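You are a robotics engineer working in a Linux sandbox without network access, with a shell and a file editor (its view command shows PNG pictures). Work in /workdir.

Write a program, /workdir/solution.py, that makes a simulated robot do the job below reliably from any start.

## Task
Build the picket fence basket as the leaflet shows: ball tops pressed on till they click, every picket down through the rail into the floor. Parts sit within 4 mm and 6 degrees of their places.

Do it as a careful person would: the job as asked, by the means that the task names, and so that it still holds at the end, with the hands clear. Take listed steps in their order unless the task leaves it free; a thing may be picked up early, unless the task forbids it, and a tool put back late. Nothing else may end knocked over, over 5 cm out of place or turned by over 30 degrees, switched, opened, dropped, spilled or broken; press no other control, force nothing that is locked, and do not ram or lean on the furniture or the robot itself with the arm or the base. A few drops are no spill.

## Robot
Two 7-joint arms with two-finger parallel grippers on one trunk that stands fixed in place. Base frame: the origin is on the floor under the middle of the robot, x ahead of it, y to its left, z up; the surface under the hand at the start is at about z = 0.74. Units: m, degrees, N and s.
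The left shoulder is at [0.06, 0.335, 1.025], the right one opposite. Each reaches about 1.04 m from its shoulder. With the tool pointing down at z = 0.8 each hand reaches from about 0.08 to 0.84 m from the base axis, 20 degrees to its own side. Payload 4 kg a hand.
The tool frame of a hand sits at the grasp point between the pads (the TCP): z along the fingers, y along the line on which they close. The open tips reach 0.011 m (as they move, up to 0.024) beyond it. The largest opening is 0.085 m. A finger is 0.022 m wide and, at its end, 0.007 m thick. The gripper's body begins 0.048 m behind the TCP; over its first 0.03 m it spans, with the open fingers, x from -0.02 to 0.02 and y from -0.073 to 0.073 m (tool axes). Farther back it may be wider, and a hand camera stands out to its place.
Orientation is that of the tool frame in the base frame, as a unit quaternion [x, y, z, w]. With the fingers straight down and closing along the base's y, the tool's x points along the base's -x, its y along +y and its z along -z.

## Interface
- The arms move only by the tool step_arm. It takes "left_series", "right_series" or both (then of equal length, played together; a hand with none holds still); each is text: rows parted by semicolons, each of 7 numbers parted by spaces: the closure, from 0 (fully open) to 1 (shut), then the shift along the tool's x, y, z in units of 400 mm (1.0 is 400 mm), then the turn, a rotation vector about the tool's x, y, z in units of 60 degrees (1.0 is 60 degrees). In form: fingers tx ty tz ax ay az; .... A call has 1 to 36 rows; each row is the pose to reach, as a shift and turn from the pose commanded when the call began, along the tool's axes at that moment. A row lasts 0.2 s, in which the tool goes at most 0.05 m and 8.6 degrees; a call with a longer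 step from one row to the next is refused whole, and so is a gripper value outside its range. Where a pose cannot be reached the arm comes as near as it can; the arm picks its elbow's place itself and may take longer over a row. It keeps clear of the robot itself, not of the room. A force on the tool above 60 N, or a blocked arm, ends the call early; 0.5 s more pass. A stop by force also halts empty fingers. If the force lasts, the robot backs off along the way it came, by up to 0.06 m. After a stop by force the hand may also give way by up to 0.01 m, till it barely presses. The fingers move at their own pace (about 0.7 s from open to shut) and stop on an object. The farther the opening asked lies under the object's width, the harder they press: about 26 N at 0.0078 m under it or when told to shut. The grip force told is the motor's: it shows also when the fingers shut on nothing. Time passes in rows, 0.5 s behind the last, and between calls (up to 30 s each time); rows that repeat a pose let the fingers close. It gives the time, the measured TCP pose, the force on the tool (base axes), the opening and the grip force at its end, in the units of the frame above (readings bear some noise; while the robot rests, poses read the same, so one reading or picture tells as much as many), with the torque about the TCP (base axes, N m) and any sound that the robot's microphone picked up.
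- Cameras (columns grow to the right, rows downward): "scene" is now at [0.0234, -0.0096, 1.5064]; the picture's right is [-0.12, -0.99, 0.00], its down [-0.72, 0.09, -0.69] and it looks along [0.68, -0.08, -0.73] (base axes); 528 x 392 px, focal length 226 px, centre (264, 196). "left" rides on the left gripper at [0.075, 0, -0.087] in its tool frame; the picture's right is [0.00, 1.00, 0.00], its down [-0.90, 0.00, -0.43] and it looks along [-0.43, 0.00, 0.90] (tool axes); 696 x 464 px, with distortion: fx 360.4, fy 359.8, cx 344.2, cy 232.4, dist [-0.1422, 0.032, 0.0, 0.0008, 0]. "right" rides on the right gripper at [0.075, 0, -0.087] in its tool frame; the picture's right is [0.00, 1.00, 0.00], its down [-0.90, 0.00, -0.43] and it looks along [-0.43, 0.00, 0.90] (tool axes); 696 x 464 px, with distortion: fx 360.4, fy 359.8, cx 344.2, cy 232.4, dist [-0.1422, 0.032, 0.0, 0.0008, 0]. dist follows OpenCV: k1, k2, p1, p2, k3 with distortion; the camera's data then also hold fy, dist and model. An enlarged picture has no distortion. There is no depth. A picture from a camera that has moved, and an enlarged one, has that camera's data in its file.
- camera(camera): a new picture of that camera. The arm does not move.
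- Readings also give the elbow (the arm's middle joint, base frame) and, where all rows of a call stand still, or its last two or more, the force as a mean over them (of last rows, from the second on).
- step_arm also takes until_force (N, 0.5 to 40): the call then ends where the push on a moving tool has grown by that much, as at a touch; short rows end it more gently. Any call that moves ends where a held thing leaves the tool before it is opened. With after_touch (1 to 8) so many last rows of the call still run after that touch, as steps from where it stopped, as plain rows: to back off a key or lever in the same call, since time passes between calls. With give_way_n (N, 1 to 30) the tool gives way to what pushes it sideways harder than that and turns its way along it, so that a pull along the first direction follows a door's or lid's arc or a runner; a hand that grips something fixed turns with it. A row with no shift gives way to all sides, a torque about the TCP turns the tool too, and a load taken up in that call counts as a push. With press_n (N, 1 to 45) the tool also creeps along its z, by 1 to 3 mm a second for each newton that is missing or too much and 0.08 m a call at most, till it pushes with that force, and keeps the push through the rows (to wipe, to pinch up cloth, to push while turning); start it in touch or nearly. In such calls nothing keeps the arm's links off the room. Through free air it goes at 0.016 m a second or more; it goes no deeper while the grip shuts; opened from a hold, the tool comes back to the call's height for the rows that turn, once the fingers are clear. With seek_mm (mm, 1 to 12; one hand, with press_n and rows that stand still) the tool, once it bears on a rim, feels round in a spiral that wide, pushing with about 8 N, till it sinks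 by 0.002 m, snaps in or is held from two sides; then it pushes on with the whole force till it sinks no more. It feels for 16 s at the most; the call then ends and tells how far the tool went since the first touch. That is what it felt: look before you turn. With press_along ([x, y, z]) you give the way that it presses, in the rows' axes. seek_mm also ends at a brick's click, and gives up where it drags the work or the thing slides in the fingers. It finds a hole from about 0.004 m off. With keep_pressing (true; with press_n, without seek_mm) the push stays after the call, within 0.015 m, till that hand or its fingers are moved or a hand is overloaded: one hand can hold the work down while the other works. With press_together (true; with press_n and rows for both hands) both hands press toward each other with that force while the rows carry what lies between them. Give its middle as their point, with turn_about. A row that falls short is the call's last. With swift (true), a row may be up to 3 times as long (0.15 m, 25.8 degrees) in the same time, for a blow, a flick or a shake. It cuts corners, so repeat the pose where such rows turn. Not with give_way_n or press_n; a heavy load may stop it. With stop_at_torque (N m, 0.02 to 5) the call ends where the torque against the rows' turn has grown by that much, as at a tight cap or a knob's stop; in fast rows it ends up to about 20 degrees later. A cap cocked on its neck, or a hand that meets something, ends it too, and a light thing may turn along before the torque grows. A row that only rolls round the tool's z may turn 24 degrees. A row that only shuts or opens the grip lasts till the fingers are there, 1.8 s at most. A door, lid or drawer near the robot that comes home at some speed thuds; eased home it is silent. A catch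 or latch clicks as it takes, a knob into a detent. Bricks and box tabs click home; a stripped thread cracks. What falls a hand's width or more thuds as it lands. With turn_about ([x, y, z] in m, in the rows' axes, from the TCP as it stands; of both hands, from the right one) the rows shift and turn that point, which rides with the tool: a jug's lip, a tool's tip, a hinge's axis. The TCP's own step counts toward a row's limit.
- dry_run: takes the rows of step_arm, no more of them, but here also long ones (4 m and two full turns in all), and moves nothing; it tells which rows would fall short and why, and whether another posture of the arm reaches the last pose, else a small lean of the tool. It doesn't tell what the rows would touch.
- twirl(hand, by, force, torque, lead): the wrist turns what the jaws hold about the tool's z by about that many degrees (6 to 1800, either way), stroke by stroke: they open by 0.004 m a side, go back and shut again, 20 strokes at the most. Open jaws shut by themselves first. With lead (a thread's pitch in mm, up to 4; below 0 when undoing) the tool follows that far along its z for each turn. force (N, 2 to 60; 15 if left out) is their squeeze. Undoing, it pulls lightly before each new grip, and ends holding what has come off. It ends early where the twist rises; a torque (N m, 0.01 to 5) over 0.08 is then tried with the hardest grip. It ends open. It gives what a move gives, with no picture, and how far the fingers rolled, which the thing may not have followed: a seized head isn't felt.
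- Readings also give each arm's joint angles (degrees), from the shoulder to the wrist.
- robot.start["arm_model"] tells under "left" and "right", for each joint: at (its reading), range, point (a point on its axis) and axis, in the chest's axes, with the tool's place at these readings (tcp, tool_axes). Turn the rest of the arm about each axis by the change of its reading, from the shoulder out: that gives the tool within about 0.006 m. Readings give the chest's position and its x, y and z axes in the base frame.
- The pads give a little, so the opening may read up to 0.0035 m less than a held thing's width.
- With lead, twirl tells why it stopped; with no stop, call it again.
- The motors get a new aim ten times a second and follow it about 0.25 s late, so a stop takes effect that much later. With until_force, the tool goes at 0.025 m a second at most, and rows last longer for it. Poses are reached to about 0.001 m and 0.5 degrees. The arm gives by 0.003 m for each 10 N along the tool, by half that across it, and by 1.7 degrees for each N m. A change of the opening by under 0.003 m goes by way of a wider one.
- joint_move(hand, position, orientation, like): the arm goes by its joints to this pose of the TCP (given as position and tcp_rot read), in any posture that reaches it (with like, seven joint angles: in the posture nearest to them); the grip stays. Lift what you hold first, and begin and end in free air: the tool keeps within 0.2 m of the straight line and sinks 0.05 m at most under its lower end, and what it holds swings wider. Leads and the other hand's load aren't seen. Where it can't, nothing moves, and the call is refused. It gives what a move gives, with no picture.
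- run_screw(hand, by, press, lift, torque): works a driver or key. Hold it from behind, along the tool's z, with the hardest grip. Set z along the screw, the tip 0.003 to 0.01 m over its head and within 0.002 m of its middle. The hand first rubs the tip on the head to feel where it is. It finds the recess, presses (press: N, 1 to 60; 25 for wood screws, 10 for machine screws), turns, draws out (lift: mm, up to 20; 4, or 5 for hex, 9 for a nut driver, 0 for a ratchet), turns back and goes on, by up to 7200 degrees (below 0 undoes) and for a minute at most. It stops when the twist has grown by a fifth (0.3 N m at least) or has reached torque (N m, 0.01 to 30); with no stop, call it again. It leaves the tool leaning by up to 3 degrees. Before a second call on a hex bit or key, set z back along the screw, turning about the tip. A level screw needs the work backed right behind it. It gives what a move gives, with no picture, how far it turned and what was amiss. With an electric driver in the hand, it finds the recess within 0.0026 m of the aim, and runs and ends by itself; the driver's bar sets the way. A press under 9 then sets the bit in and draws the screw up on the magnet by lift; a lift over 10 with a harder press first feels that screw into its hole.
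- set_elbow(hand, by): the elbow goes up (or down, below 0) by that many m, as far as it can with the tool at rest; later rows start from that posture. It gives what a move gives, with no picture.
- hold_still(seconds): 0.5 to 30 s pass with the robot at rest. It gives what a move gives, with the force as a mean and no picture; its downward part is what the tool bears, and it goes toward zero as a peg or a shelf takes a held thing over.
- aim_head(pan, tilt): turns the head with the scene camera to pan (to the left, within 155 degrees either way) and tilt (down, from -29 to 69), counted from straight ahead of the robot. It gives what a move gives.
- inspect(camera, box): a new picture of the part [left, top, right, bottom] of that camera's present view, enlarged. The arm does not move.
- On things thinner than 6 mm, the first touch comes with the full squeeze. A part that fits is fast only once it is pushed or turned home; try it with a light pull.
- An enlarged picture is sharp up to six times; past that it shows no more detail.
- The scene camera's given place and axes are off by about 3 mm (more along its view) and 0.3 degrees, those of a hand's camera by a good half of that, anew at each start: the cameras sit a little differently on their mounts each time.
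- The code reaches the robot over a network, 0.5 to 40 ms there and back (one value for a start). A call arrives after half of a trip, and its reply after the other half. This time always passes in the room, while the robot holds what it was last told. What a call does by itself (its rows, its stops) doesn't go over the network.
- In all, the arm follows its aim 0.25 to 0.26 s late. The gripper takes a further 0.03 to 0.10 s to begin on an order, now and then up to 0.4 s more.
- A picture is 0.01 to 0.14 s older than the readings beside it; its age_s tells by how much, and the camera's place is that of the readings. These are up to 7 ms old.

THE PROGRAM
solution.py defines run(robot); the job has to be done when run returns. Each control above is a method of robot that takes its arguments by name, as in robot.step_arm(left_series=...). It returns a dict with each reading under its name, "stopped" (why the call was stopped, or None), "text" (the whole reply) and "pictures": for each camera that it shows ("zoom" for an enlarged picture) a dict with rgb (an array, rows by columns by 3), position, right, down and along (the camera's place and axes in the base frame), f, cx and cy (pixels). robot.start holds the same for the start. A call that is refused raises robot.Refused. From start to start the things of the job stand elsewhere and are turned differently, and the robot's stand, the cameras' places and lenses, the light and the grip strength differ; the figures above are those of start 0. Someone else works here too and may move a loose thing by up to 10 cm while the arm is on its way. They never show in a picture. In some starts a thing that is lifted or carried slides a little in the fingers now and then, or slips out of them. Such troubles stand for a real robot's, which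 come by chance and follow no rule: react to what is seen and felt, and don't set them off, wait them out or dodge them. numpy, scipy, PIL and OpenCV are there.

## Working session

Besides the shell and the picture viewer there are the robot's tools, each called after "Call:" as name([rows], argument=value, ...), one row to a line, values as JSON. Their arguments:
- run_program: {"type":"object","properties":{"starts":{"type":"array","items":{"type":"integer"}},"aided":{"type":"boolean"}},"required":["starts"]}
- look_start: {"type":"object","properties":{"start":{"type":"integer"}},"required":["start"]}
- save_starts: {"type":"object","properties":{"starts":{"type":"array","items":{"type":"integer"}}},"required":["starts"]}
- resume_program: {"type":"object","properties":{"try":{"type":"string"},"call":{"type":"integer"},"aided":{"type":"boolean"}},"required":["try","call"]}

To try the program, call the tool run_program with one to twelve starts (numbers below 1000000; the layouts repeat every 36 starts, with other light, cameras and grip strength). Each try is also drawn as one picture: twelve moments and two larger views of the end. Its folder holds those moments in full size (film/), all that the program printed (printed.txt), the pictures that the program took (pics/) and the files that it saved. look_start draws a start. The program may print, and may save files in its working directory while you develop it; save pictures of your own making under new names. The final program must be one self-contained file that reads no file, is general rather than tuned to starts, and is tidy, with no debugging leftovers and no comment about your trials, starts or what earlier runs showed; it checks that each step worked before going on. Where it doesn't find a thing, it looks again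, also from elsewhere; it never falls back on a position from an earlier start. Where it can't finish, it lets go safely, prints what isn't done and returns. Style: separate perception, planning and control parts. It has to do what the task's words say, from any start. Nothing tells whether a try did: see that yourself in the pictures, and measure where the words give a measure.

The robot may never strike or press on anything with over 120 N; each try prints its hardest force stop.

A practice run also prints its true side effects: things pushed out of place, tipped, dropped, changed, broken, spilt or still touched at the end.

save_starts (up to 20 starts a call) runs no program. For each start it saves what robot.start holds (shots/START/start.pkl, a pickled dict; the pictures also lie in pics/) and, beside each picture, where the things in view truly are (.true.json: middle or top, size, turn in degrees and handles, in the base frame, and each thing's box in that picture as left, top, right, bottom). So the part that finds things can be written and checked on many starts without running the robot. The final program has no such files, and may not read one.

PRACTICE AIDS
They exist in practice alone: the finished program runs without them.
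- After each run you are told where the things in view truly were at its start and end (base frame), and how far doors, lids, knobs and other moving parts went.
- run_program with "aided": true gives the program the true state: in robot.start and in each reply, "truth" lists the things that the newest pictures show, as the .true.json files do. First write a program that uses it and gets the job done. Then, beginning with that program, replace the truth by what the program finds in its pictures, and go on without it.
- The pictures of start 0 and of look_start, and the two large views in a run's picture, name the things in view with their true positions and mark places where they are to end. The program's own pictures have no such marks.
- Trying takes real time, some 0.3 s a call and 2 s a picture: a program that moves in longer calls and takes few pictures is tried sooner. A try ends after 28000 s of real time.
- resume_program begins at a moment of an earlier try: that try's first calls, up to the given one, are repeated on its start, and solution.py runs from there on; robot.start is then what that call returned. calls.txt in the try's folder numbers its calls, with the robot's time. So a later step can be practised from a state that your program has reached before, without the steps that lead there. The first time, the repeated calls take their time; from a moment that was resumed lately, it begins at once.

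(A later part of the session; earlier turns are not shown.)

```bash
cd /workdir && cat src/70_job.py
```

```text
def pecks(reach):
    """Sideways offsets at which to try a hole, in rings up to this reach."""
    for ring, radius in enumerate(np.arange(0.001, reach + 1e-6, 0.001)):
        yield 0 * EZ
        count = 4 + 2 * ring
        yield from (radius * axis(turn(360 * (i // 2 / count + i % 2 / 2) * EZ), 0) for i in range(count))


class Fitter:
    """Takes parts up, feels them into their holes and sets them down."""

    def __init__(self, bench, mover, scout):
        self.bench, self.mover, self.scout = bench, mover, scout

    def pick(self, part, stance):
        hand, grasp = self.mover.hands[stance.side], stance.grasp
        hand.opening = grasp.opening
        self.mover.travel(hand, raised(shift(stance.way_in) @ stance.tool, 0.04))
        try:
            tool = shift(self.scout.confirm(hand, part) / 2) @ stance.tool
            self.reach(hand, tool, shift(stance.way_in) @ tool)
            hand.set_opening(0)
            if not grasp.has_caught(hand.width):
                hand.set_opening(grasp.opening)
                raise Setback(f"the fingers missed the {part}")
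        except Setback:
            part.failed_grasps += (grasp,)
            part.doubt()
            raise
        hand.part, hand.grasp, hand.hold = part, grasp, inverse(grasp.tool)
        hand.hold[[0, 2], 3] += origin(inverse(hand.pose) @ tool)[[0, 2]]
        for other in self.bench.strays_over(part, part.pose):
            other.doubt()
        if stance.way_out.any():
            hand.door = shift(stance.way_out) @ tool
            hand.rise(0.002)
            hand.withdraw()
        hand.rise(0.03)
        if part.place and hand.holds_stick and part.shape is not POST:
            self.check_lift(hand, stance.pose, part.place)
        return hand

    def check_lift(self, hand, pose, place):
        """Puts a picket back into the slot that it was just lifted from if it has slid in the fingers."""
        part = hand.part
        slide = slide_in_fingers(hand.camera.picture(), part.shape, hand.pose @ hand.hold)
        log("LIFT", part, mm(slide))
        if slide > SLIDE_ALLOWANCE:
            self.lower(hand, pose, place.mouths)
            self.release(hand, pose, "known" if part.attempts < 2 else "unsure", place)
            raise Setback(f"the {part} slid in the fingers")

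    def reach(self, hand, tool, door):
        """Feels down to the door and from there on to the tool pose."""
        clear = hand.feel(raised(door, 0.012), 0.005)
        if clear and gap(door, tool)[0] > 0.001:
            clear, hand.door = hand.feel(door, 0.003), door
        for _ in range(2):
            if clear and gap(hand.pose, tool)[0] > 0.0015:
                clear = hand.feel(tool, 0.003)
        if gap(hand.pose, tool)[0] > 0.003:
            for other in self.bench.strays_near(carry(hand.pose, hand.body), 0.015):
                other.doubt()
            raise Setback("the hand met something on its way")

    def hand_over(self, giver, transfer):
        """Passes the held part to the other hand, and gives that hand."""
        taker, grasp = self.mover.hands[transfer.put.side], transfer.put.grasp
        self.mover.travel(giver, transfer.offer)
        pose = giver.pose @ giver.hold @ transfer.spin
        door = pose @ shift(0, 0, 0.08) @ grasp.tool
        taker.opening = grasp.opening
        self.mover.travel(taker, shift(0.08 * taker.arm.sign * EY) @ door, alone=False)
        taker.go(door, 0.02)
        taker.door = door
        taker.feel(pose @ grasp.tool, 0.005, 4)
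        taker.set_opening(0)
        log("HANDOVER", mm(origin(inverse(pose @ grasp.tool) @ taker.pose)), taker.width)
        if not grasp.has_caught(taker.width) or gap(taker.pose, pose @ grasp.tool)[0] > 0.01:
            taker.set_opening(grasp.opening)
            raise Setback(f"the other hand missed the {giver.part}")
        taker.part, taker.grasp, taker.hold, taker.door = giver.part, grasp, inverse(grasp.tool), None
        taker.hold[[0, 2], 3] += origin(inverse(taker.pose) @ pose @ grasp.tool)[[0, 2]]
        giver.part, giver.door = None, giver.aim @ shift(0, 0, -0.05)
        giver.set_opening(giver.grasp.width + 0.016)
        return taker

    def height_over(self, hand, pose):
        return origin(hand.pose @ hand.hold)[2] - origin(pose)[2]

    def insert(self, hand, pose, mouths):
        """Lowers the held part through its holes to this pose. Gives how far short of it the hand stopped."""
        self.mover.travel(hand, raised(pose, mouths[0] + 0.03) @ inverse(hand.hold))
        for reach in (0.001, 0.002):
            if reach > 0.001:
                self.gauge(hand, raised(pose, mouths[0]))
            for offset in pecks(reach):
                short = self.lower(hand, pose @ shift(offset), mouths)
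                log("PECK", mm(offset), "short", mm(short))
                if short < mouths[-1] - 0.0055:
                    return short
                self.bench.shaken |= offset.any()
                hand.rise(0.005)
        raise Setback(f"the {hand.part} doesn't go in")

    def lower(self, hand, pose, mouths):
        height = origin(hand.aim @ hand.hold)[2] - origin(pose)[2]
        stops = [(mouth + above, step) for mouth in mouths for above, step in ((0.004, 0.005), (-0.007, 0.002))]
        stops[-1] = (-0.006, 0.002)
        for level, step in [(height, 0.004)] * bool(gap(hand.aim @ hand.hold, raised(pose, height))[0] > 0.0005) + [
                stop for stop in stops if stop[0] < height - 0.002]:
            if not hand.feel(raised(pose, level) @ inverse(hand.hold), step, 6) and level < height:
                break
        return self.height_over(hand, pose)

    def gauge(self, hand, entry):
        """Touches the rim beside a hole with the held part, to learn how far it has slid in the fingers."""
        beside = entry @ shift(0.007, 0, 0)
        for pose in (raised(entry, 0.04), raised(beside, 0.04)):
            hand.go(pose @ inverse(hand.hold), 0.012)
        if not hand.feel(raised(beside, -0.008) @ inverse(hand.hold), 0.002, 3):
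            log("GAUGE", mm(self.height_over(hand, beside)))
            hand.note_slide(self.height_over(hand, beside))
        hand.rise(0.008)

    def set_down(self, hand, pose):
        tool = pose @ inverse(hand.hold)
        self.mover.travel(hand, raised(tool, 0.03))
        if hand.feel(raised(tool, 0.012), 0.004, 4):
            hand.feel(raised(tool, -0.010), 0.002, 4)

    def release(self, hand, pose, state, place=None):
        if origin(hand.pose)[2] - origin(hand.aim)[2] > 0.001:
            hand.rise(origin(hand.pose)[2] - origin(hand.aim)[2])
        part, hand.part = hand.part, None
        part.put(pose, state, place)
        hand.set_opening(hand.grasp.opening)
        hand.rise(0.04)

    def let_go(self, hand):
        """Lowers the held part as it hangs, where it came from, till it touches something, and leaves it there."""
        self.mover.travel(hand, shift((hand.part.middle - origin(hand.aim)) * (1, 1, 0)) @ hand.aim)
        hand.feel(raised(hand.aim, TABLE_HEIGHT - origin(hand.aim)[2]), 0.004, 3)
        self.release(hand, hand.pose @ hand.hold, "lost")

    def press(self, hand, part, force):
        """Presses a part home with the shut fingertips. Gives how far its top then stands too high."""
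        top = carry(part.pose, part.shape.top * EZ)
        tool = pressing_pose(hand.arm, self.bench.relief(part), hand.aim, top)
        if tool is None:
            raise Setback(f"no fingertip reaches the top of the {part}")
        self.mover.travel(hand, raised(tool, 0.03))
        hand.set_opening(0)
        hand.feel(raised(tool, 0.004), 0.003, force)
        hand.feel(raised(tool, -0.014), 0.002, force)
        proud = origin(hand.pose)[2] - origin(tool)[2]
        log("PRESS", part, mm(proud))
        hand.rise(0.02)
        return proud

    def put(self, hand, pose, place):
        """Takes the held part to a place and makes sure that it sits there."""
        part, snaps = hand.part, hand.snaps
        if not place.mouths:
            self.set_down(hand, pose)
            steady = part.shape is BALL and tilt_of(pose) < 5 and tilt_of(part.pose) < 5
            part.detours += tilt_of(pose) > 5
            return self.release(hand, pose, "known" if steady else "unsure")
        short = self.insert(hand, pose, place.mouths)
        if part.shape is BALL and hand.snaps == snaps:
            hand.feel(raised(hand.aim, -0.012), 0.002, 16)
        log("PUT", part, place.step, mm(short), mm(self.height_over(hand, pose)), hand.snaps - snaps)
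        self.release(hand, pose, "known", place)
        if part.shape is RAIL:
            self.scout.check_rail(hand, part)
        elif hand.snaps == snaps if part.shape is BALL else short > 0.003:
            part.doubt()
            if abs(self.press(hand, part, 30 if part.shape is BALL else 6)) > 0.003:
                raise Setback(f"the {part} is not home")
            part.put(pose, place=place)

    def push(self, hand, part, stroke):
        """Feels for the ground behind a part, pushes it along and backs out the same way."""
        door, ground = shift(stroke.way_in) @ stroke.start, raised(stroke.start, -PUSHING_HEIGHT)
        self.mover.travel(hand, raised(door, 0.03))
        self.bench.shaken = True
        for other in self.bench.strays_near(swept(part.points, stroke.push), 0.008):
            other.doubt()
        way = [(raised(door, 0.024), 0.005)] + [(door, 0.003), (stroke.start, 0.003)] * bool(stroke.way_in.any())
        touched = not all(hand.feel(pose, step, 3) for pose, step in way + [(raised(ground, -0.005), 0.002)])
        early = origin(hand.pose)[2] - origin(ground)[2] if touched else 0
        log("pusher early", mm(early), touched)
        hand.door = raised(door, max(early - stroke.way_in[2], 0))
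        if early < 0.024:
            hand.rise(max(origin(stroke.start)[2] + early - origin(hand.aim)[2], 0))
            start = hand.aim
            hand.feel(shift(stroke.push) @ raised(stroke.start, early), 0.005, 3)
            part.put(shift((origin(hand.aim) - origin(stroke.start)) * (1, 1, 0)) @ part.pose, "unsure")
            hand.feel(start, 0.005)

    def carry_out(self, plan):
        plan.part.attempts += 1
        log("PLAN", describe(plan))
        if plan.transfer:
            hand = self.pick(plan.part, plan.transfer.pick)
            if plan.transfer.offer is not None:
                hand = self.hand_over(hand, plan.transfer)
            self.put(hand, plan.transfer.put.pose, plan.place)
        elif plan.picket:
            hand = self.pick(plan.picket, plan.pick)
            self.push(hand, plan.part, plan.stroke)
            self.put(hand, plan.pick.pose, plan.picket.place)
        else:
            hand = self.mover.hands[plan.stroke.side]
            hand.opening = 0
            self.push(hand, plan.part, plan.stroke)


class Job:
    """Works through the leaflet. After each setback it looks again and carries on from what it sees."""

    MOST_ATTEMPTS, MOST_SETBACKS = 12, 20

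    def __init__(self, robot):
        self.bench = Bench()
        self.mover = Mover(robot, self.bench)
        self.scout = Scout(robot, self.bench, self.mover)
        self.fitter = Fitter(self.bench, self.mover, self.scout)
        self.planner = Planner(self.bench, self.mover.arms, self.mover.side_costs)

    def put_aside(self, hand, places):
        """Puts what a hand holds at the first of these places that it can get to."""
        bench, part = self.bench, hand.part
        for place in bench.free(places, part):
            puts = stances([hand.arm], bench.relief(part), part.shape, bench.pose_of(place), grasps=[hand.grasp])
            if puts:
                roll = hand.arm.joints(hand.aim)[6]
                put = min(puts[hand.side, hand.grasp], key=lambda put: put.cost + abs(put.roll - roll) / 120)
                return self.fitter.put(hand, put.pose, place)

    def recover(self):
        """Gets the hands clear and empty after a setback."""
        for hand in self.mover.working[-1:]:
            with suppress(Setback):
                hand.withdraw()
                lift = self.bench.relief(hand.part).lift(hand.aim, hand.body)
                hand.feel(raised(hand.aim, np.clip(lift + 0.03, 0.03, 0.18)), 0.005, 15)
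        for hand in self.mover.hands.values():
            for places_for in (holders, beds, open_spots):
                with suppress(Setback):
                    if hand.part:
                        self.scout.check_tray()
                        if hand.holds_stick and places_for is not beds:
                            self.scout.check_hold(hand)
                        self.put_aside(hand, places_for(hand.part.shape))
            with suppress(Setback):
                if hand.part:
                    self.fitter.let_go(hand)
        self.bench.shaken = True

    def places_for(self, part, step):
        return [place for place in self.bench.open_places()
                if (place.step, place.shape, place.colour) == (step, part.shape, part.colour)
                and not self.bench.strays_over(part, self.bench.pose_of(place))]

    def plans(self):
        """What could be done next, in the order of preference. Nothing goes on before posts and rail stand."""
        bench, planner = self.bench, self.planner
        steps = sorted({place.step for place in bench.open_places()})
        parts = [part for part in bench.standing() if not part.fitted and part.attempts < self.MOST_ATTEMPTS]
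        for part in sorted(parts, key=lambda part: part.shape is BALL):
            if not (part.place or part.vetted):
                if part.shape is not BALL or (steps[0] < 4 and planner.is_awkward(part)):
                    yield planner.retrieve(part, self.places_for(part, steps[0]))
                part.vetted = True
        for step in steps[:1] if steps and steps[0] < 4 else steps:
            due, hard = {part: self.places_for(part, step) for part in parts}, []
            for place in bench.open_places():
                hard.append(cheapest(planner.fit(part, place) for part in parts if place in due[part]))
                if hard[-1].cost < planner.EASY:
                    yield hard[-1]
            yield cheapest(hard + [planner.retrieve(part, due[part]) for part in parts if due[part] and not part.place])

    def advance(self):
        """Does the one thing that is due next. Tells whether there was any that could be done."""
        self.scout.refresh()
        plan = next((plan for plan in self.plans() if np.isfinite(plan.cost)), None)
        if plan:
            self.fitter.carry_out(plan)
        return plan is not None

    def work(self):
        """Goes on as long as something can be done, then looks the basket over."""
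        for _ in range(self.MOST_SETBACKS):
            try:
                while self.advance():
                    pass
                return self.scout.review()
            except Setback as setback:
                print(f"Setback: {setback}.")
                self.recover()

    def build(self):
        for _ in range(2):
            if self.bench.open_places():
                for part in self.bench.parts:
                    part.state = "lost" if part.state == "missing" else part.state
                self.work()
        with suppress(Setback):
            self.mover.park()
        for place in self.bench.open_places():
            print(f"Not done: the {place}.")


def run(robot):
    Job(robot).build()
```

```bash
cd /workdir && ls dev/*.py dev/*.sh && cat dev/lib.py && grep -l "slide_in_fingers" dev/*.py; ls; ls runs 2>/dev/null | tail -40; cat dev/pics.py
```

```text
dev/ball_in.py
dev/base.py
dev/bl.py
dev/build.sh
dev/calls.sh
dev/cheat.py
dev/clean.sh
dev/cmap.py
dev/collect.py
dev/crooked.py
dev/debug.py
dev/dropper.py
dev/ed.py
dev/ends.py
dev/lib.py
dev/lint.py
dev/mk_bp.py
dev/mont.py
dev/ortho.py
dev/p_noise.py
dev/pics.py
dev/probe_lib.py
dev/say.py
dev/story.sh
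dev/sum.sh
dev/survey.py
dev/t_b.py
dev/t_b2.py
dev/t_b3.py
dev/t_cal.py
dev/t_col.py
dev/t_f0.py
dev/t_f1.py
dev/t_fin.py
dev/t_h0.py
dev/t_h1.py
dev/t_h2.py
dev/t_held.py
dev/t_held0.py
dev/t_ik.py
dev/t_mat.py
dev/t_plan.py
dev/t_post.py
dev/t_rand.py
dev/t_red.py
dev/t_st.py
dev/t_tray.py
dev/t_why.py
dev/t_x.py
dev/tile.py
dev/u.py
dev/x_hold.py
import glob,sys
sys.path.insert(0,'/workdir/dev')
for _f in sorted(glob.glob('/workdir/src/*.py')): exec(compile(open(_f).read(),_f,'exec'))
from u import load,shots,ortho
import pickle,json,time
np.set_printoptions(suppress=True,linewidth=200,precision=3)
def true_kit(s):
    T=[t for f in glob.glob(f'/workdir/shots/{s%36}/pics/*.true.json') for t in json.load(open(f))['things'] if t['name']=='fence rail'][0]
    return shift(T['centre'][0]-.02,T['centre'][1]-.25,.772)
def tile(ims,n,f='/workdir/dev/a.png'):
    H=max(i.shape[0] for i in ims);W=max(i.shape[1] for i in ims);o=[]
    for i in ims:
        c=np.zeros((H,W,3),'u1');c[:i.shape[0],:i.shape[1]]=i;o.append(c)
    while len(o)%n:o.append(o[0]*0)
    cv2.imwrite(f,np.vstack([np.hstack(o[i:i+n]) for i in range(0,len(o),n)]))
def runpics(run):
    "call number -> picture file"
    calls=[int(l.split()[0]) for l in open(run+'/calls.txt') if l.split()[-1] in('camera','inspect')]
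    fs=sorted([f for f in glob.glob(run+'/pics/*.png') if '/000_' not in f],key=lambda f:int(f.split('/')[-1].split('_')[0]))
    return dict(zip(calls,fs))
def draw(v,pts,col=(0,255,0),im=None):
    if im is None: im=np.clip(v.rgb[:,:,::-1],0,255).astype('u1').copy()
    for u in v.project(pts):
        if abs(u).max()<5000: cv2.circle(im,(int(u[0]*16),int(u[1]*16)),14,col,-1,cv2.LINE_AA,4)
    return im
def mm(v): return np.round(np.asarray(v)*1000,1)
SH={s.name:s for s in (POST,BALL,PICKET,HEART,RAIL)}
def truth_near(d,shape,c):
    return min(d['truth'],key=lambda t: np.linalg.norm(t['centre']-c)+(0 if shape.name.split()[-1] in t['name'] else 1))

def log(*a): pass

def describe(plan):
    if not np.isfinite(plan.cost): return 'NO WAY'
    if plan.stroke: return '%s %.1f PUSH %s %s with %s lean %.0f in %s' % (plan.part, plan.cost, plan.stroke.side, mm(plan.stroke.push), plan.picket, 180 - tilt_of(plan.stroke.start), mm(plan.stroke.way_in))
    T = plan.transfer
    return '%s %.1f %s%s -> %s step %d tilt %.0f; %.1f+%.1f lean %.0f %.0f g %s way %s' % (plan.part, plan.cost, T.pick.side, ' HANDOVER' * (T.offer is not None), mm(origin(plan.place.pose)[:2]), plan.place.step, tilt_of(plan.place.pose), T.pick.cost, T.put.cost, 180 - tilt_of(T.pick.tool), 180 - tilt_of(T.put.tool), mm(carry(T.pick.grasp.tool, FINGERTIP * EZ)), mm(T.pick.way_out) if T.pick.way_out.any() else 0)
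dev
pics
runs
shots
solution.py
src
src_v1
start0
026_start86
026_start87
027_start88
027_start89
027_start90
027_start91
027_start92
027_start93
027_start94
027_start95
027_start96
027_start97
027_start98
027_start99
028_start100
028_start101
028_start102
028_start103
028_start104
028_start105
028_start106
028_start107
028_start108
028_start109
028_start110
028_start111
029_start103
029_start110
030_start103
030_start105
030_start110
030_start112
030_start113
030_start114
030_start115
030_start116
030_start117
030_start118
030_start119
030_start120
import sys; a=sys.argv[1:]
exec(open('/workdir/dev/lib.py').read())
ims=[]
for s in a[1:]:
    run,ns=s.split(':'); R=runpics('/workdir/runs/'+run)
    for n in ns.split(','):
        lo,hi=(map(int,n.split('-')) if '-' in n else (int(n),int(n)))
        for k in [k for k in R if lo<=k<=hi]:
            im=cv2.resize(cv2.imread(R[k]),(1600//int(a[0]),1066//int(a[0])),interpolation=cv2.INTER_AREA); cv2.putText(im,run[9:]+':%d'%k,(4,16),0,.55,(0,255,0),2); ims.append(im)
tile(ims,int(a[0]))
```

```bash
cd /workdir && cat dev/collect.py dev/debug.py; ls runs/030_start105 | head -30; grep -h LIFT runs/030_start105/printed.txt; grep -c LIFT runs/02[3-6]*/printed.txt runs/030*/printed.txt | tail -50; grep -h "slid" runs/02[78]*/printed.txt | sort | uniq -c
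```

```text
def state(part):
    b = JOB.bench
    return dict(kit=b.kit, floor=b.floor, leaflet=b.leaflet, shape=part.shape.name, colour=part.colour, part=part.pose, truth=SPY.truth,
                hands={s: (h.pose, h.width, h.joints) for s, h in JOB.mover.hands.items()},
                parts=[(p.shape.name, p.pose, p.colour, None if p.place is None else p.place.step) for p in b.standing(part)],
                cams={c.name: (c.seat, c.gain, c.offset) for c in [JOB.scout.head] + [h.camera for h in JOB.mover.hands.values()]})
SHOTS = []
_develop, _screened, _round, _examine, _rearrange = Camera.develop, Scout.screened, Scout.views_round, Scout.examine_part, Planner.retrieve
def _develop2(self, picture):
    v = _develop(self, picture); v.name = self.name; return v
def _screened2(self, view, *without):
    if without: SHOTS.append((SPY.n, view.name, state(without[0])))
    return _screened(self, view, *without)
def true_of(part):
    others = [p.middle for p in JOB.bench.standing(part)]
    cands = [t for s in SHOTS[-4:] for t in s[2]['truth'] or () if part.shape.name.split()[-1] in t['name']]
    return max(cands, key=lambda t: min(np.linalg.norm(t['centre'] - o) for o in others), default=None)
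def _round2(self, part, target, close_on=None):
    SHOTS.clear(); views = _round(self, part, target, close_on); t = true_of(part)
    dump('wide' if close_on is None else 'close', list(SHOTS), t)
    if t: log('FELL', part, mm(carry(inverse(self.bench.kit), t['centre'])), t['tilt'], t['yaw'], t['foot_top_z'])
    return views
def _rearrange2(self, part, places):
    dump('plan', state(part)); return _rearrange(self, part, places)
Camera.develop, Scout.screened, Scout.views_round, Planner.retrieve = _develop2, _screened2, _round2, _rearrange2


# ---- development wrapper ----
import builtins as _b, time as _t, pickle as _p, traceback as _tb
np.set_printoptions(suppress=True, linewidth=220, precision=4)
_log = open('log.txt', 'w')
def log(*a): _b.print(*a, file=_log, flush=True)
def mm(v): return np.round(np.asarray(v) * 1000, 1)
_STD = ('time_s', 'left_', 'right_', 'chest', 'head', 'left joints', 'right joints')
class _Spy:
    def __init__(s, robot): s._r = robot; s.n = 0; s.truth = robot.start.get('truth'); s.last = robot.start; s.t0 = _t.time()
    def __getattr__(s, name):
        f = getattr(s._r, name)
        if name in ('start', 'Refused'): return f
        def call(**kw):
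            if s.n == CAP: s.n += 1; raise RuntimeError('too many calls')
            try: r = f(**kw)
            except s._r.Refused as e:
                s.n += 1; log('  #%d REFUSED' % s.n, name, e); raise
            s.n += 1
            if 'truth' in r: s.truth = r['truth']
            side = kw.get('hand') or ('left' if 'left_series' in kw else 'right' if 'right_series' in kw else None)
            if side and side + '_position' in r:
                s.last = r
                rows = kw.get(side + '_series', '').count(';') + 1
                log('  #%d %.0fs/%.0fs %s %s%d' % (s.n, r['time_s'], _t.time() - s.t0, side[0], name[:1], rows), mm(r[side + '_position']), 'F', r[side + '_ft_force'], 'T', r[side + '_ft_torque'], 'w%.1f' % (r[side + '_grip_width'] * 1000),
                    'q', np.round(r[side + '_joint angles']).astype(int), {k: v for k, v in kw.items() if k in ('until_force', 'press_n', 'seek_mm')} or '',
                    ' | '.join(l.replace('the force on the tool changed by as much as was asked; the commanded pose now lies on the row\'s line, as far along as the tool got','TOUCH')[:150] for l in r['text'].split('\n') if not l.startswith(_STD)))
                for h in _HOOKS: h(side, r)
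            elif name in ('camera', 'inspect'): log('  #%d' % s.n, name, kw)
            else: log('  #%d' % s.n, name, kw)
            return r
        return call
_HOOKS = []; CAP = 850
def dump(name, *things):
    _p.dump(things, open('%03d_%s.pkl' % (SPY.n, name), 'wb'))
_run = run
def run(robot):
    global SPY
    SPY = _Spy(robot)
    try: _run(SPY)
    except Exception:
        log(_tb.format_exc()); _b.print(_tb.format_exc()[-100:])
        SPY.camera(camera='scene'); SPY.camera(camera='left'); SPY.camera(camera='right')
def print(*a):
    log('PRINT', *a)
_init = Job.__init__
def _job_init(self, robot):
    global JOB
    JOB = self; _init(self, robot)
Job.__init__ = _job_init
def _track(side, r):
    hand = JOB.mover.hands[side]
    if hand.part and r.get('truth'):
        pose = shift(r[side + '_position']); pose[:3, :3] = Rotation.from_quat(r[side + '_tcp_rot']).as_matrix()
        s = hand.part.shape; c = carry(pose @ hand.hold, (s.foot + s.top) / 2 * EZ)
        t = min(r['truth'], key=lambda t: np.linalg.norm(t['centre'] - c) + (0 if s.name.split()[-1] in t['name'] else 1))
        d = pose[:3, :3].T @ (t['centre'] - c)
        if np.linalg.norm(d) < 0.06 or s is not BALL:
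            log('        TRUE', t['name'], mm(d), 'base', mm(t['centre'] - c), 'tilt', t['tilt'], 'yaw', t['yaw'], 'model', round(tilt_of(pose @ hand.hold), 1), round(yaw_of(pose @ hand.hold), 1))
        if 0.005 < np.linalg.norm(d) < 0.03: log('SLIDE', s.name, mm(d), mm(t['centre'] - c), t['tilt'])
_HOOKS.append(_track)

def describe(plan):
    if not np.isfinite(plan.cost): return 'NO WAY'
    if plan.stroke: return '%s %.1f PUSH %s %s with %s lean %.0f in %s' % (plan.part, plan.cost, plan.stroke.side, mm(plan.stroke.push), plan.picket, 180 - tilt_of(plan.stroke.start), mm(plan.stroke.way_in))
    T = plan.transfer
    return '%s %.1f %s%s -> %s step %d tilt %.0f; %.1f+%.1f lean %.0f %.0f g %s way %s' % (plan.part, plan.cost, T.pick.side, ' HANDOVER' * (T.offer is not None), mm(origin(plan.place.pose)[:2]), plan.place.step, tilt_of(plan.place.pose), T.pick.cost, T.put.cost, 180 - tilt_of(T.pick.tool), 180 - tilt_of(T.put.tool), mm(carry(T.pick.grasp.tool, FINGERTIP * EZ)), mm(T.pick.way_out) if T.pick.way_out.any() else 0)
043_plan.pkl
075_close.pkl
075_plan.pkl
193_close.pkl
calls.txt
film
film.png
log.txt
pics
printed.txt
solution.py
runs/023_start62/printed.txt:0
runs/024_start12/printed.txt:0
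runs/024_start19/printed.txt:0
runs/024_start2/printed.txt:0
runs/024_start25/printed.txt:0
runs/024_start31/printed.txt:0
runs/024_start7/printed.txt:0
runs/025_start62/printed.txt:0
runs/025_start63/printed.txt:0
runs/025_start66/printed.txt:0
runs/025_start67/printed.txt:0
runs/025_start68/printed.txt:0
runs/025_start69/printed.txt:0
runs/025_start70/printed.txt:0
runs/025_start71/printed.txt:0
runs/025_start72/printed.txt:0
runs/025_start73/printed.txt:0
runs/025_start74/printed.txt:0
runs/025_start75/printed.txt:0
runs/026_start76/printed.txt:0
runs/026_start77/printed.txt:0
runs/026_start78/printed.txt:0
runs/026_start79/printed.txt:0
runs/026_start80/printed.txt:0
runs/026_start81/printed.txt:0
runs/026_start82/printed.txt:0
runs/026_start83/printed.txt:0
runs/026_start84/printed.txt:0
runs/026_start85/printed.txt:0
runs/026_start86/printed.txt:0
runs/026_start87/printed.txt:0
runs/030_start103/printed.txt:0
runs/030_start105/printed.txt:0
runs/030_start110/printed.txt:0
runs/030_start112/printed.txt:0
runs/030_start113/printed.txt:0
runs/030_start114/printed.txt:0
runs/030_start115/printed.txt:0
runs/030_start116/printed.txt:0
runs/030_start117/printed.txt:0
runs/030_start118/printed.txt:0
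runs/030_start119/printed.txt:0
runs/030_start120/printed.txt:0
      4 Setback: the pink picket slid in the fingers.
      5 Setback: the white picket slid in the fingers.
```

```bash
cd /workdir && sed -n 1,110p src/55_grasp.py; sed -n 1,80p src/30_view.py
```

```text
NARROWNESS = dict(zip(Relief.MARGINS, (24, 12, 4, 1.2, 0.3, 0)))
SLIDE_ALLOWANCE = 0.010

# A rough grasp lets the part turn as the fingers shut; only a fitting one leaves room to put it in its place.
ROUGH, FIRM, FITTING = range(3)


@dataclass(frozen=True, eq=False)
class Grasp:
    """A tool pose in a part's frame, with the part's width there and the opening in which to come."""
    tool: np.ndarray
    width: float
    opening: float
    cost: float = 0.0
    grade: int = FITTING

    def has_caught(self, width):
        return abs(width - self.width) < (0.008 if self.grade == ROUGH else 0.003)


def pinch(point, yaw, pitch, depth):
    """A tool pose that has this point between the pads, this deep behind the fingertips."""
    return shift(point) @ tool_axes(yaw, pitch) @ shift(0, 0, depth - FINGERTIP)


def pinch_reaching(point, yaw, pitch, depth, way):
    """A pinch on the line through a point along a way, whose fingertips reach just as far as that point."""
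    tool = pinch(point, yaw, pitch, depth)
    corners = carry(tool, [(x, 0, FINGERTIP) for x in (-0.011, 0.011)])
    return shift(-way * np.max((corners - point) @ way)) @ tool


def ball_grasps():
    for pitch in (*np.arange(-60, 61, 7.5), *range(-127, -81, 15), *range(82, 128, 15)):
        for depth, aside, cost in ((0.012, 0, 0), (0.009, 0, 0.5), (0.005, 0, 2.5), (0.005, 0.006, 4)):
            yield Grasp(pinch(0 * EZ, 0, pitch, depth) @ shift(aside * np.sign(pitch), 0, 0), 0.024, 0.036, cost,
                        FITTING if abs(pitch) <= 45 and not aside else FIRM)
    lying = turn(BALL_LYING_TILT * EY)
    open_pinches = itertools.product((*range(30, 180, 30), *range(210, 360, 30)), ((-20, 0), (0, 0), (20, 0)))
    beside_a_wall = itertools.product(range(0, 360, 15), ((-25, 0.0065), (25, -0.0065)))
    for yaw, (pitch, aside) in (*open_pinches, *beside_a_wall):
        tool = pinch_reaching(carry(lying, BALL.middle) - 0.009 * EZ, yaw, pitch, 0.009, -EZ)
        tool = shift(aside * axis(tool_axes(yaw), 0)) @ tool
        yield Grasp(inverse(lying) @ tool, 0.028, 0.042, 5 + 3 * bool(aside), ROUGH)


def rail_grasps():
    for (x, y, yaw, cost), flip, pitch in itertools.product(((-0.064, 0, 90, 0), (0, 0.088, 0, 6)), (0, 180),
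                                                            (-30, -15, 0, 15, 30)):
        for z, extra in ((-0.007, 0), (0.001, 4)):
            yield Grasp(pinch_reaching((x, y, z), yaw + flip, pitch, 0.011, -EZ), 0.024, 0.040,
                        cost + extra + abs(pitch) / 15)


def stick_grasps(shape):
    """Pinches from the top end, and crosswise ones for a stick that has fallen."""
    width = shape.thickness or 0.018
    heights = {POST: (0.060, 0.080), PICKET: (0.1105, 0.118, 0.124), HEART: (0.130, 0.142)}[shape]
    for (rank, height), pitch in itertools.product(enumerate(heights), np.arange(-45, 46, 7.5)):
        yield Grasp(pinch_reaching(height * EZ, 90, pitch, 0.012, -EZ), width, width + 0.017, 4 * rank)
    if shape is POST:
        places, bites = (0.027, 0.042, 0.058, 0.084), [(90, width, 0.0075, 0.016, 1), (90, width, 0.003, 0.006, 4)]
    else:
        places, bites = (0.014, 0.035, 0.058, 0.082, 0.112), [
            (90, width, 0.0075, 0.016, 2), (0, 0.024, 0.007, 0.014, 1),
            (0, 0.024, 0.0021, 0.014, 2), (0, 0.024, 0.0021, 0.005, 4)]
    for bite, z, angle, sign in itertools.product(bites, places, range(45, 136, 15), (-1, 1)):
        yaw, across, past, slack, cost = bite
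        way = axis(tool_axes(yaw, 90 * sign), 2)
        tool = pinch_reaching(z * EZ + past * way, yaw, angle * sign, 0, way)
        yield Grasp(raised(tool, -0.009 * np.cos(np.radians(angle))), across, across + slack, cost,
                    FITTING if shape is POST and angle <= 60 and z > 0.05 else FIRM)


@cache
def grasps_for(shape):
    return list(ball_grasps() if shape is BALL else rail_grasps() if shape is RAIL else stick_grasps(shape))


def like_poses(shape, pose):
    """The poses in which a part looks as in this one."""
    return np.array([pose @ turn(angle * EZ) for angle in range(0, 360, 180 if shape.thickness else 15)])


def is_upended(shape, pose):
    return shape is BALL and tilt_of(pose) > 100


def poses_by_grade(shape, pose):
    """The like poses for each grade of grasp. For a rough one, an upended ball top passes as a lying one."""
    rough = tipped(origin(pose), heading_of(pose), BALL_LYING_TILT) if is_upended(shape, pose) else pose
    return [like_poses(shape, pose) for pose in (rough, pose, pose)]


def loaded_hand(opening, shape, hold):
    """Points on the hand and on the part that it holds at this pose in the tool frame."""
    part = shape_points(shape, 0.005)
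    return np.concatenate([hand_points(opening), carry(hold, part), carry(hold, part - SLIDE_ALLOWANCE * EZ)])


@dataclass
class Stance:
    """A way for one hand to hold a part at a pose.

    The shifts way_in and way_out lead from there to under the open sky, for the hand alone and with the part.
    """
    side: str
    pose: np.ndarray
    grasp: Grasp
    way_in: np.ndarray
# ----------------------------------------------------------------------------------------------
# Perception
# ----------------------------------------------------------------------------------------------

# How far off a thing on the table may seem before a camera is calibrated: along and about x, y and z.
UNCALIBRATED = (0.02, 0.02, 0.005, 0.3, 0.3, 3)


class View:
    """A picture with its camera's pose, corrected for the camera's seat, colour cast and offset."""

    FAR = 9.0

    def __init__(self, picture, seat=np.zeros(6), gain=1.0, offset=0.0):
        self.rgb = (np.asarray(picture["rgb"]) * gain).astype(np.float32)
        self.log = np.log(self.rgb + 8)
        self.told = shift(np.asarray(picture["position"]) - offset)
        axes = np.column_stack([picture[name] for name in ("right", "down", "along")])
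        self.told[:3, :3] = Rotation.from_matrix(axes).as_matrix()
        self.pose = nudge(self.told, seat)
        self.focal = np.array([picture["f"], picture.get("fy", picture["f"])])
        self.centre = np.array([picture["cx"], picture["cy"]]) - 0.5
        self.lens = np.asarray(picture.get("dist", np.zeros(5)), float)
        self.size = np.array(self.rgb.shape[1::-1])
        self.depth = np.full(self.rgb.shape[:2], self.FAR, np.float32)

    @property
    def eye(self):
        return origin(self.pose)

    def project(self, points, pose=None):
        local = carry(inverse(self.pose if pose is None else pose), points)
        depth = np.maximum(local[..., 2], 1e-3)
        x, y = local[..., 0] / depth, local[..., 1] / depth
        k1, k2, p1, p2, k3 = self.lens
        r2 = np.minimum(x * x + y * y, 4)
        k = 1 + r2 * (k1 + r2 * (k2 + r2 * k3))
        bent = [x * k + 2 * p1 * x * y + p2 * (r2 + 2 * x * x),
                y * k + 2 * p2 * x * y + p1 * (r2 + 2 * y * y)]
        return np.stack(bent, -1) * self.focal + self.centre

    def rays(self, pixels):
        flat = (np.asarray(pixels, float) - self.centre) / self.focal
        if flat.size:
            flat = cv2.undistortPoints(flat.reshape(-1, 1, 2), np.eye(3), self.lens).reshape(flat.shape)
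        return unit(np.concatenate([flat, np.ones_like(flat[..., :1])], -1)) @ self.pose[:3, :3].T

    def on_level(self, pixels, z):
        rays = self.rays(pixels)
        return self.eye + rays * (z - self.eye[2]) / np.minimum(rays[..., 2:], -1e-3)

    def pixel_size(self, points):
        return np.maximum((points - self.eye) @ axis(self.pose, 2), 1e-3) / self.focal[0]

    def inside(self, pixels, border=1):
        return np.all((pixels >= border) & (pixels <= self.size - 1 - border), -1)

    def sample(self, image, pixels):
        flat = np.clip(pixels, -1e4, 1e4).astype(np.float32).reshape(-1, pixels.shape[-2], 2)
        values = cv2.remap(image, flat, None, cv2.INTER_LINEAR, borderMode=cv2.BORDER_REPLICATE)
        return values.reshape(pixels.shape[:-1] + image.shape[2:])

    def colours(self, points):
        """Logarithms of red, green and blue at these points."""
        return self.sample(self.log, self.project(points))

    def ahead(self, points):
        """Those of the points that lie well in front of the camera."""
        ways = points - self.eye
        return points[ways @ axis(self.pose, 2) > 0.01 + 0.5 * np.linalg.norm(ways, axis=1)]

    def screened_by(self, cloud, spacing=0.004):
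        """Notes how far off the known things are, given as points on their surfaces."""
        cloud, self.depth[:] = self.ahead(cloud), self.FAR
        pixels, distances = self.project(cloud), np.linalg.norm(cloud - self.eye, axis=1)
        radii = np.minimum(0.6 * spacing / self.pixel_size(cloud) + 0.5, 90).astype(int)
        shown = np.flatnonzero(self.inside(pixels, -radii[:, None]))
        for i in shown[np.argsort(-distances[shown])]:
            cv2.circle(self.depth, np.rint(pixels[i]).astype(int), radii[i], distances[i], -1)
        return self
```

```bash
cd /workdir && sed -n 285,296p runs/028_start105/calls.txt; grep -B3 LIFT runs/030_start105/log.txt | head -12; cat dev/u.py | head -30; grep -h LIFT runs/0{2[2-6],30}*/log.txt | awk '{print $NF}' | sort -n | uniq -c; grep -c slid runs/02[78]*/printed.txt | grep -v ":0"; cat $(ls runs/028_start105/pics/*.json | tail -1)
```

```text
285 718.9 s step_arm
286 720.2 s step_arm
287 726.5 s step_arm
288 728.0 s step_arm
289 730.7 s step_arm
290 732.3 s step_arm
291 733.4 s step_arm
292 734.6 s step_arm
293 734.6 s camera
294 735.4 s step_arm
295 739.4 s step_arm
296 740.4 s step_arm
  #48 123s/267s r s3 [ 360.9 -140.   916.8] F [0.9, 0.4, -0.1] T [0.01, 0.02, 0.01] w5.0 q [  9  19 -29 114  12  51  46]  
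        TRUE fence picket [ 0.8  0.1 -0.2] base [0.1 0.8 0.2] tilt 0 yaw -90.0 model 0.0 -179.8
  #49 camera {'camera': 'right'}
LIFT pink picket 0.0
--
  #221 544s/782s r s3 [ 361.1 -197.9  919.2] F [-0.5, -0.6, 0.6] T [0.02, 0.01, 0.01] w4.5 q [-35  27 -70 120  25  50  42]  
        TRUE fence picket [ 1.3 -0.2 -0.4] base [-0.2  1.2  0.5] tilt 0 yaw -90.0 model 0.3 180.0
  #222 camera {'camera': 'right'}
LIFT white picket 0.0
--
  #235 577s/828s r s3 [ 450.3 -251.1  916.6] F [0.3, -0.1, 0.8] T [-0.03, -0.02, -0.02] w5.1 q [   2   22  -13  106    6   53 -108]  
        TRUE fence picket [-0.8  0.  -0. ] base [-0.   0.8  0. ] tilt 0 yaw -90.0 model 0.5 -0.0
import json,cv2,numpy as np
def load(f):
    p=json.load(open(f[:-4]+'.json'))
    for k in ('position','right','down','along','dist'):
        if k in p: p[k]=np.array(p[k],float)
    p['rgb']=cv2.imread(f)[:,:,::-1].copy(); return p
def project(pic,P):
    d=np.asarray(P,float)-pic['position']; z=d@pic['along']; x=d@pic['right']/z; y=d@pic['down']/z
    if 'dist' in pic:
        k1,k2,p1,p2,k3=pic['dist']; r2=x*x+y*y; k=1+k1*r2+k2*r2*r2+k3*r2**3
        x,y=x*k+2*p1*x*y+p2*(r2+2*x*x),y*k+p1*(r2+2*y*y)+2*p2*x*y
    return np.stack([pic['cx']+pic['f']*x,pic['cy']+pic.get('fy',pic['f'])*y],-1)
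def ortho(pic,o,a,b,ra,rb,res,grid=10,gain=1):
    A=np.arange(ra[0],ra[1],res);B=np.arange(rb[0],rb[1],res)
    P=np.array(o)+(A[None,:,None]*np.array(a)+B[:,None,None]*np.array(b))/1000
    uv=project(pic,P).astype('f4')-0.5
    im=cv2.remap(pic['rgb'][:,:,::-1].copy(),uv[...,0],uv[...,1],cv2.INTER_CUBIC)
    im=np.clip(im*float(gain),0,255).astype('u1')
    ov=im.copy()
    for g in range(int(np.ceil(ra[0]/grid))*grid,int(ra[1]),grid):
        x=int(round((g-ra[0])/res)); cv2.line(ov,(x,0),(x,9999),(0,255,0),1)
    for g in range(int(np.ceil(rb[0]/grid))*grid,int(rb[1]),grid):
        x=int(round((g-rb[0])/res)); cv2.line(ov,(0,x),(9999,x),(0,255,0),1)
    im=cv2.addWeighted(im,.75,ov,.25,0)
    for g in range(int(np.ceil(ra[0]/grid/2))*grid*2,int(ra[1]),grid*2): cv2.putText(im,str(g),(int((g-ra[0])/res),10),0,.35,(0,255,255))
    for g in range(int(np.ceil(rb[0]/grid))*grid,int(rb[1]),grid): cv2.putText(im,str(g),(0,int((g-rb[0])/res)),0,.35,(0,255,255))
    return im
import glob,pickle
def shots(run):
    F,S=pickle.load(open(run+'/shots.pkl','rb'))
     20 -4.0
      4 -3.5
      6 -3.0
      5 -2.5
      3 -2.0
      4 -1.5
      9 -1.0
     13 -0.5
    276 0.0
     23 0.5
     14 1.0
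      6 1.5
      1 3.0
      2 3.5
      1 4.0
      1 4.5
      1 5.5
      1 6.0
      1 12.5
      1 18.0
      2 19.5
      1 26.5
      2 27.0
      1 27.5
      1 28.0
      3 28.5
runs/027_start92/printed.txt:1
runs/027_start95/printed.txt:2
runs/028_start102/printed.txt:1
runs/028_start105/printed.txt:4
runs/028_start109/printed.txt:1
{"position": [0.0162, -0.0001, 1.4955], "right": [-0.0013, -1.0, 0.0], "down": [-0.8187, 0.0011, -0.5742], "along": [0.5742, -0.0008, -0.8187], "f": 1289.9, "cx": 323.1, "cy": 241.6, "age_s": 0.04}
```

```bash
cd /workdir && grep -n "def holders" -A14 src/*.py | head -40; grep -n "^PICKET\|^HEART" -A3 src/20_kit.py; grep -n "class Camera" -A45 src/*.py | head -70
```

```text
src/58_bench.py:81:def holders(shape):
src/58_bench.py-82-    """Places on the tray where a part can wait in the attitude in which it is fitted."""
src/58_bench.py-83-    if shape is BALL:
src/58_bench.py-84-        spots = [(-0.145, y) for y in (0, -0.045, 0.045, -0.085, 0.085)] + [(0, 0.25)]
src/58_bench.py-85-        return [Place(BALL, shift(x, y, MAT_Z - BALL.foot)) for x, y in spots]
src/58_bench.py-86-    if shape is RAIL:
src/58_bench.py-87-        return [Place(RAIL, shift(RAIL_REST))]
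src/58_bench.py-88-    if shape is POST:
src/58_bench.py-89-        return [Place(POST, shift(socket), (0.021,)) for socket in POST_SOCKETS]
src/58_bench.py-90-    return [Place(shape, shift(socket), (0.023,)) for socket in PICKET_SOCKETS]
src/58_bench.py-91-
src/58_bench.py-92-
src/58_bench.py-93-def beds(shape):
src/58_bench.py-94-    """Places on the mat where a fallen part can be laid down, to be taken up in a better grip."""
src/58_bench.py-95-    height, tilt = (BALL_RADIUS, BALL_LYING_TILT) if shape is BALL else (0.009, 90)
58:PICKET = Shape("picket", (((0, 0.012), (0.127, 0.012), (0.140, 0.0005)),), 0.005)
59:HEART = Shape("heart picket", (((0, 0.012), (0.128, 0.012), (0.133, 0.008)),
60-                               ((0.133, 0.008), (0.143, 0.019), (0.150, 0.024), (0.156, 0.0255),
61-                                (0.162, 0.023), (0.166, 0.018), (0.168, 0.012))), 0.0055)
62-RAIL = Shape("rail", (((0, RAIL_HALF[1]), (RAIL_THICKNESS, RAIL_HALF[1])),), 2 * RAIL_HALF[0])
--
65:PICKET_PLACES = [
66-    ("white", 0.021, 0.088, 90), ("white", -0.021, 0.088, 90), ("white", 0.064, 0.0, 0),
67-    ("white", 0.021, -0.088, 90), ("white", -0.021, -0.088, 90),
68-    ("pink", 0.064, 0.043, 0), ("pink", 0.064, -0.043, 0),
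--
74:PICKET_SOCKETS = [(x, -0.170 - 0.055 * i, MAT_Z)
75-                  for x, count in ((-0.140, 3), (-0.050, 3), (0.040, 4)) for i in range(count)]
76-RAIL_REST = (0.020, 0.250, -0.006)
77-TRAY_BLOCKS = [
src/60_control.py:9:class Camera:
src/60_control.py-10-    def __init__(self, robot, name, hand=None):
src/60_control.py-11-        self.robot, self.name, self.hand = robot, name, hand
src/60_control.py-12-        self.seat, self.gain, self.offset = np.zeros(6), np.ones(3), np.zeros(3)
src/60_control.py-13-        self.last = View(robot.start["pictures"][name])
src/60_control.py-14-        if hand:
src/60_control.py-15-            self.offset = self.last.eye - carry(hand.pose, CAMERA_PLACE)
src/60_control.py-16-            self.mount = inverse(hand.pose) @ self.last.told
src/60_control.py-17-
src/60_control.py-18-    def develop(self, picture):
src/60_control.py-19-        return View(picture, self.seat, self.gain, self.offset)
src/60_control.py-20-
src/60_control.py-21-    def picture(self):
src/60_control.py-22-        self.last = self.develop(self.robot.camera(camera=self.name)["pictures"][self.name])
src/60_control.py-23-        return self.last
src/60_control.py-24-
src/60_control.py-25-    def zoom(self, points, margin):
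src/60_control.py-26-        """An enlarged picture of these points and a margin round them."""
src/60_control.py-27-        pose = self.hand.pose @ self.mount if self.hand else self.last.told
src/60_control.py-28-        around = np.reshape(points, (-1, 1, 3)) + margin * np.concatenate([pose[:3, :2].T, -pose[:3, :2].T])
src/60_control.py-29-        pixels, size = self.last.project(around.reshape(-1, 3), pose), self.last.size
src/60_control.py-30-        extent = size * np.clip(np.max(np.ptp(pixels, axis=0) / size), 1 / 6, 0.9)
src/60_control.py-31-        corner = np.clip((pixels.min(0) + pixels.max(0) - extent) / 2, 0, size - extent)
src/60_control.py-32-        box = [int(value) for value in (*corner, *(corner + extent))]
src/60_control.py-33-        return self.develop(self.robot.inspect(camera=self.name, box=box)["pictures"]["zoom"])
src/60_control.py-34-
src/60_control.py-35-
src/60_control.py-36-class Hand:
src/60_control.py-37-    """One arm with its gripper. aim is the pose last commanded, pose the one last measured.
src/60_control.py-38-
src/60_control.py-39-    While it has a part in its fingers, hold is the part's pose in the tool frame.
src/60_control.py-40-    While it reaches under something or to the other hand, door is the pose from which it is free to rise.
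src/60_control.py-41-    """
src/60_control.py-42-
src/60_control.py-43-    def __init__(self, robot, side):
src/60_control.py-44-        self.robot, self.side = robot, side
src/60_control.py-45-        self.arm = Arm(side, robot.start["arm_model"][side], shift(robot.start["chest position"]))
src/60_control.py-46-        self.snaps = 0
src/60_control.py-47-        self.read(robot.start)
src/60_control.py-48-        self.aim, self.opening = self.pose, FULL_OPENING
src/60_control.py-49-        self.part = self.grasp = self.hold = self.door = None
src/60_control.py-50-        self.camera = Camera(robot, side, self)
src/60_control.py-51-
src/60_control.py-52-    def read(self, reply):
src/60_control.py-53-        self.pose = shift(reply[f"{self.side}_position"])
src/60_control.py-54-        self.pose[:3, :3] = Rotation.from_quat(reply[f"{self.side}_tcp_rot"]).as_matrix()
```

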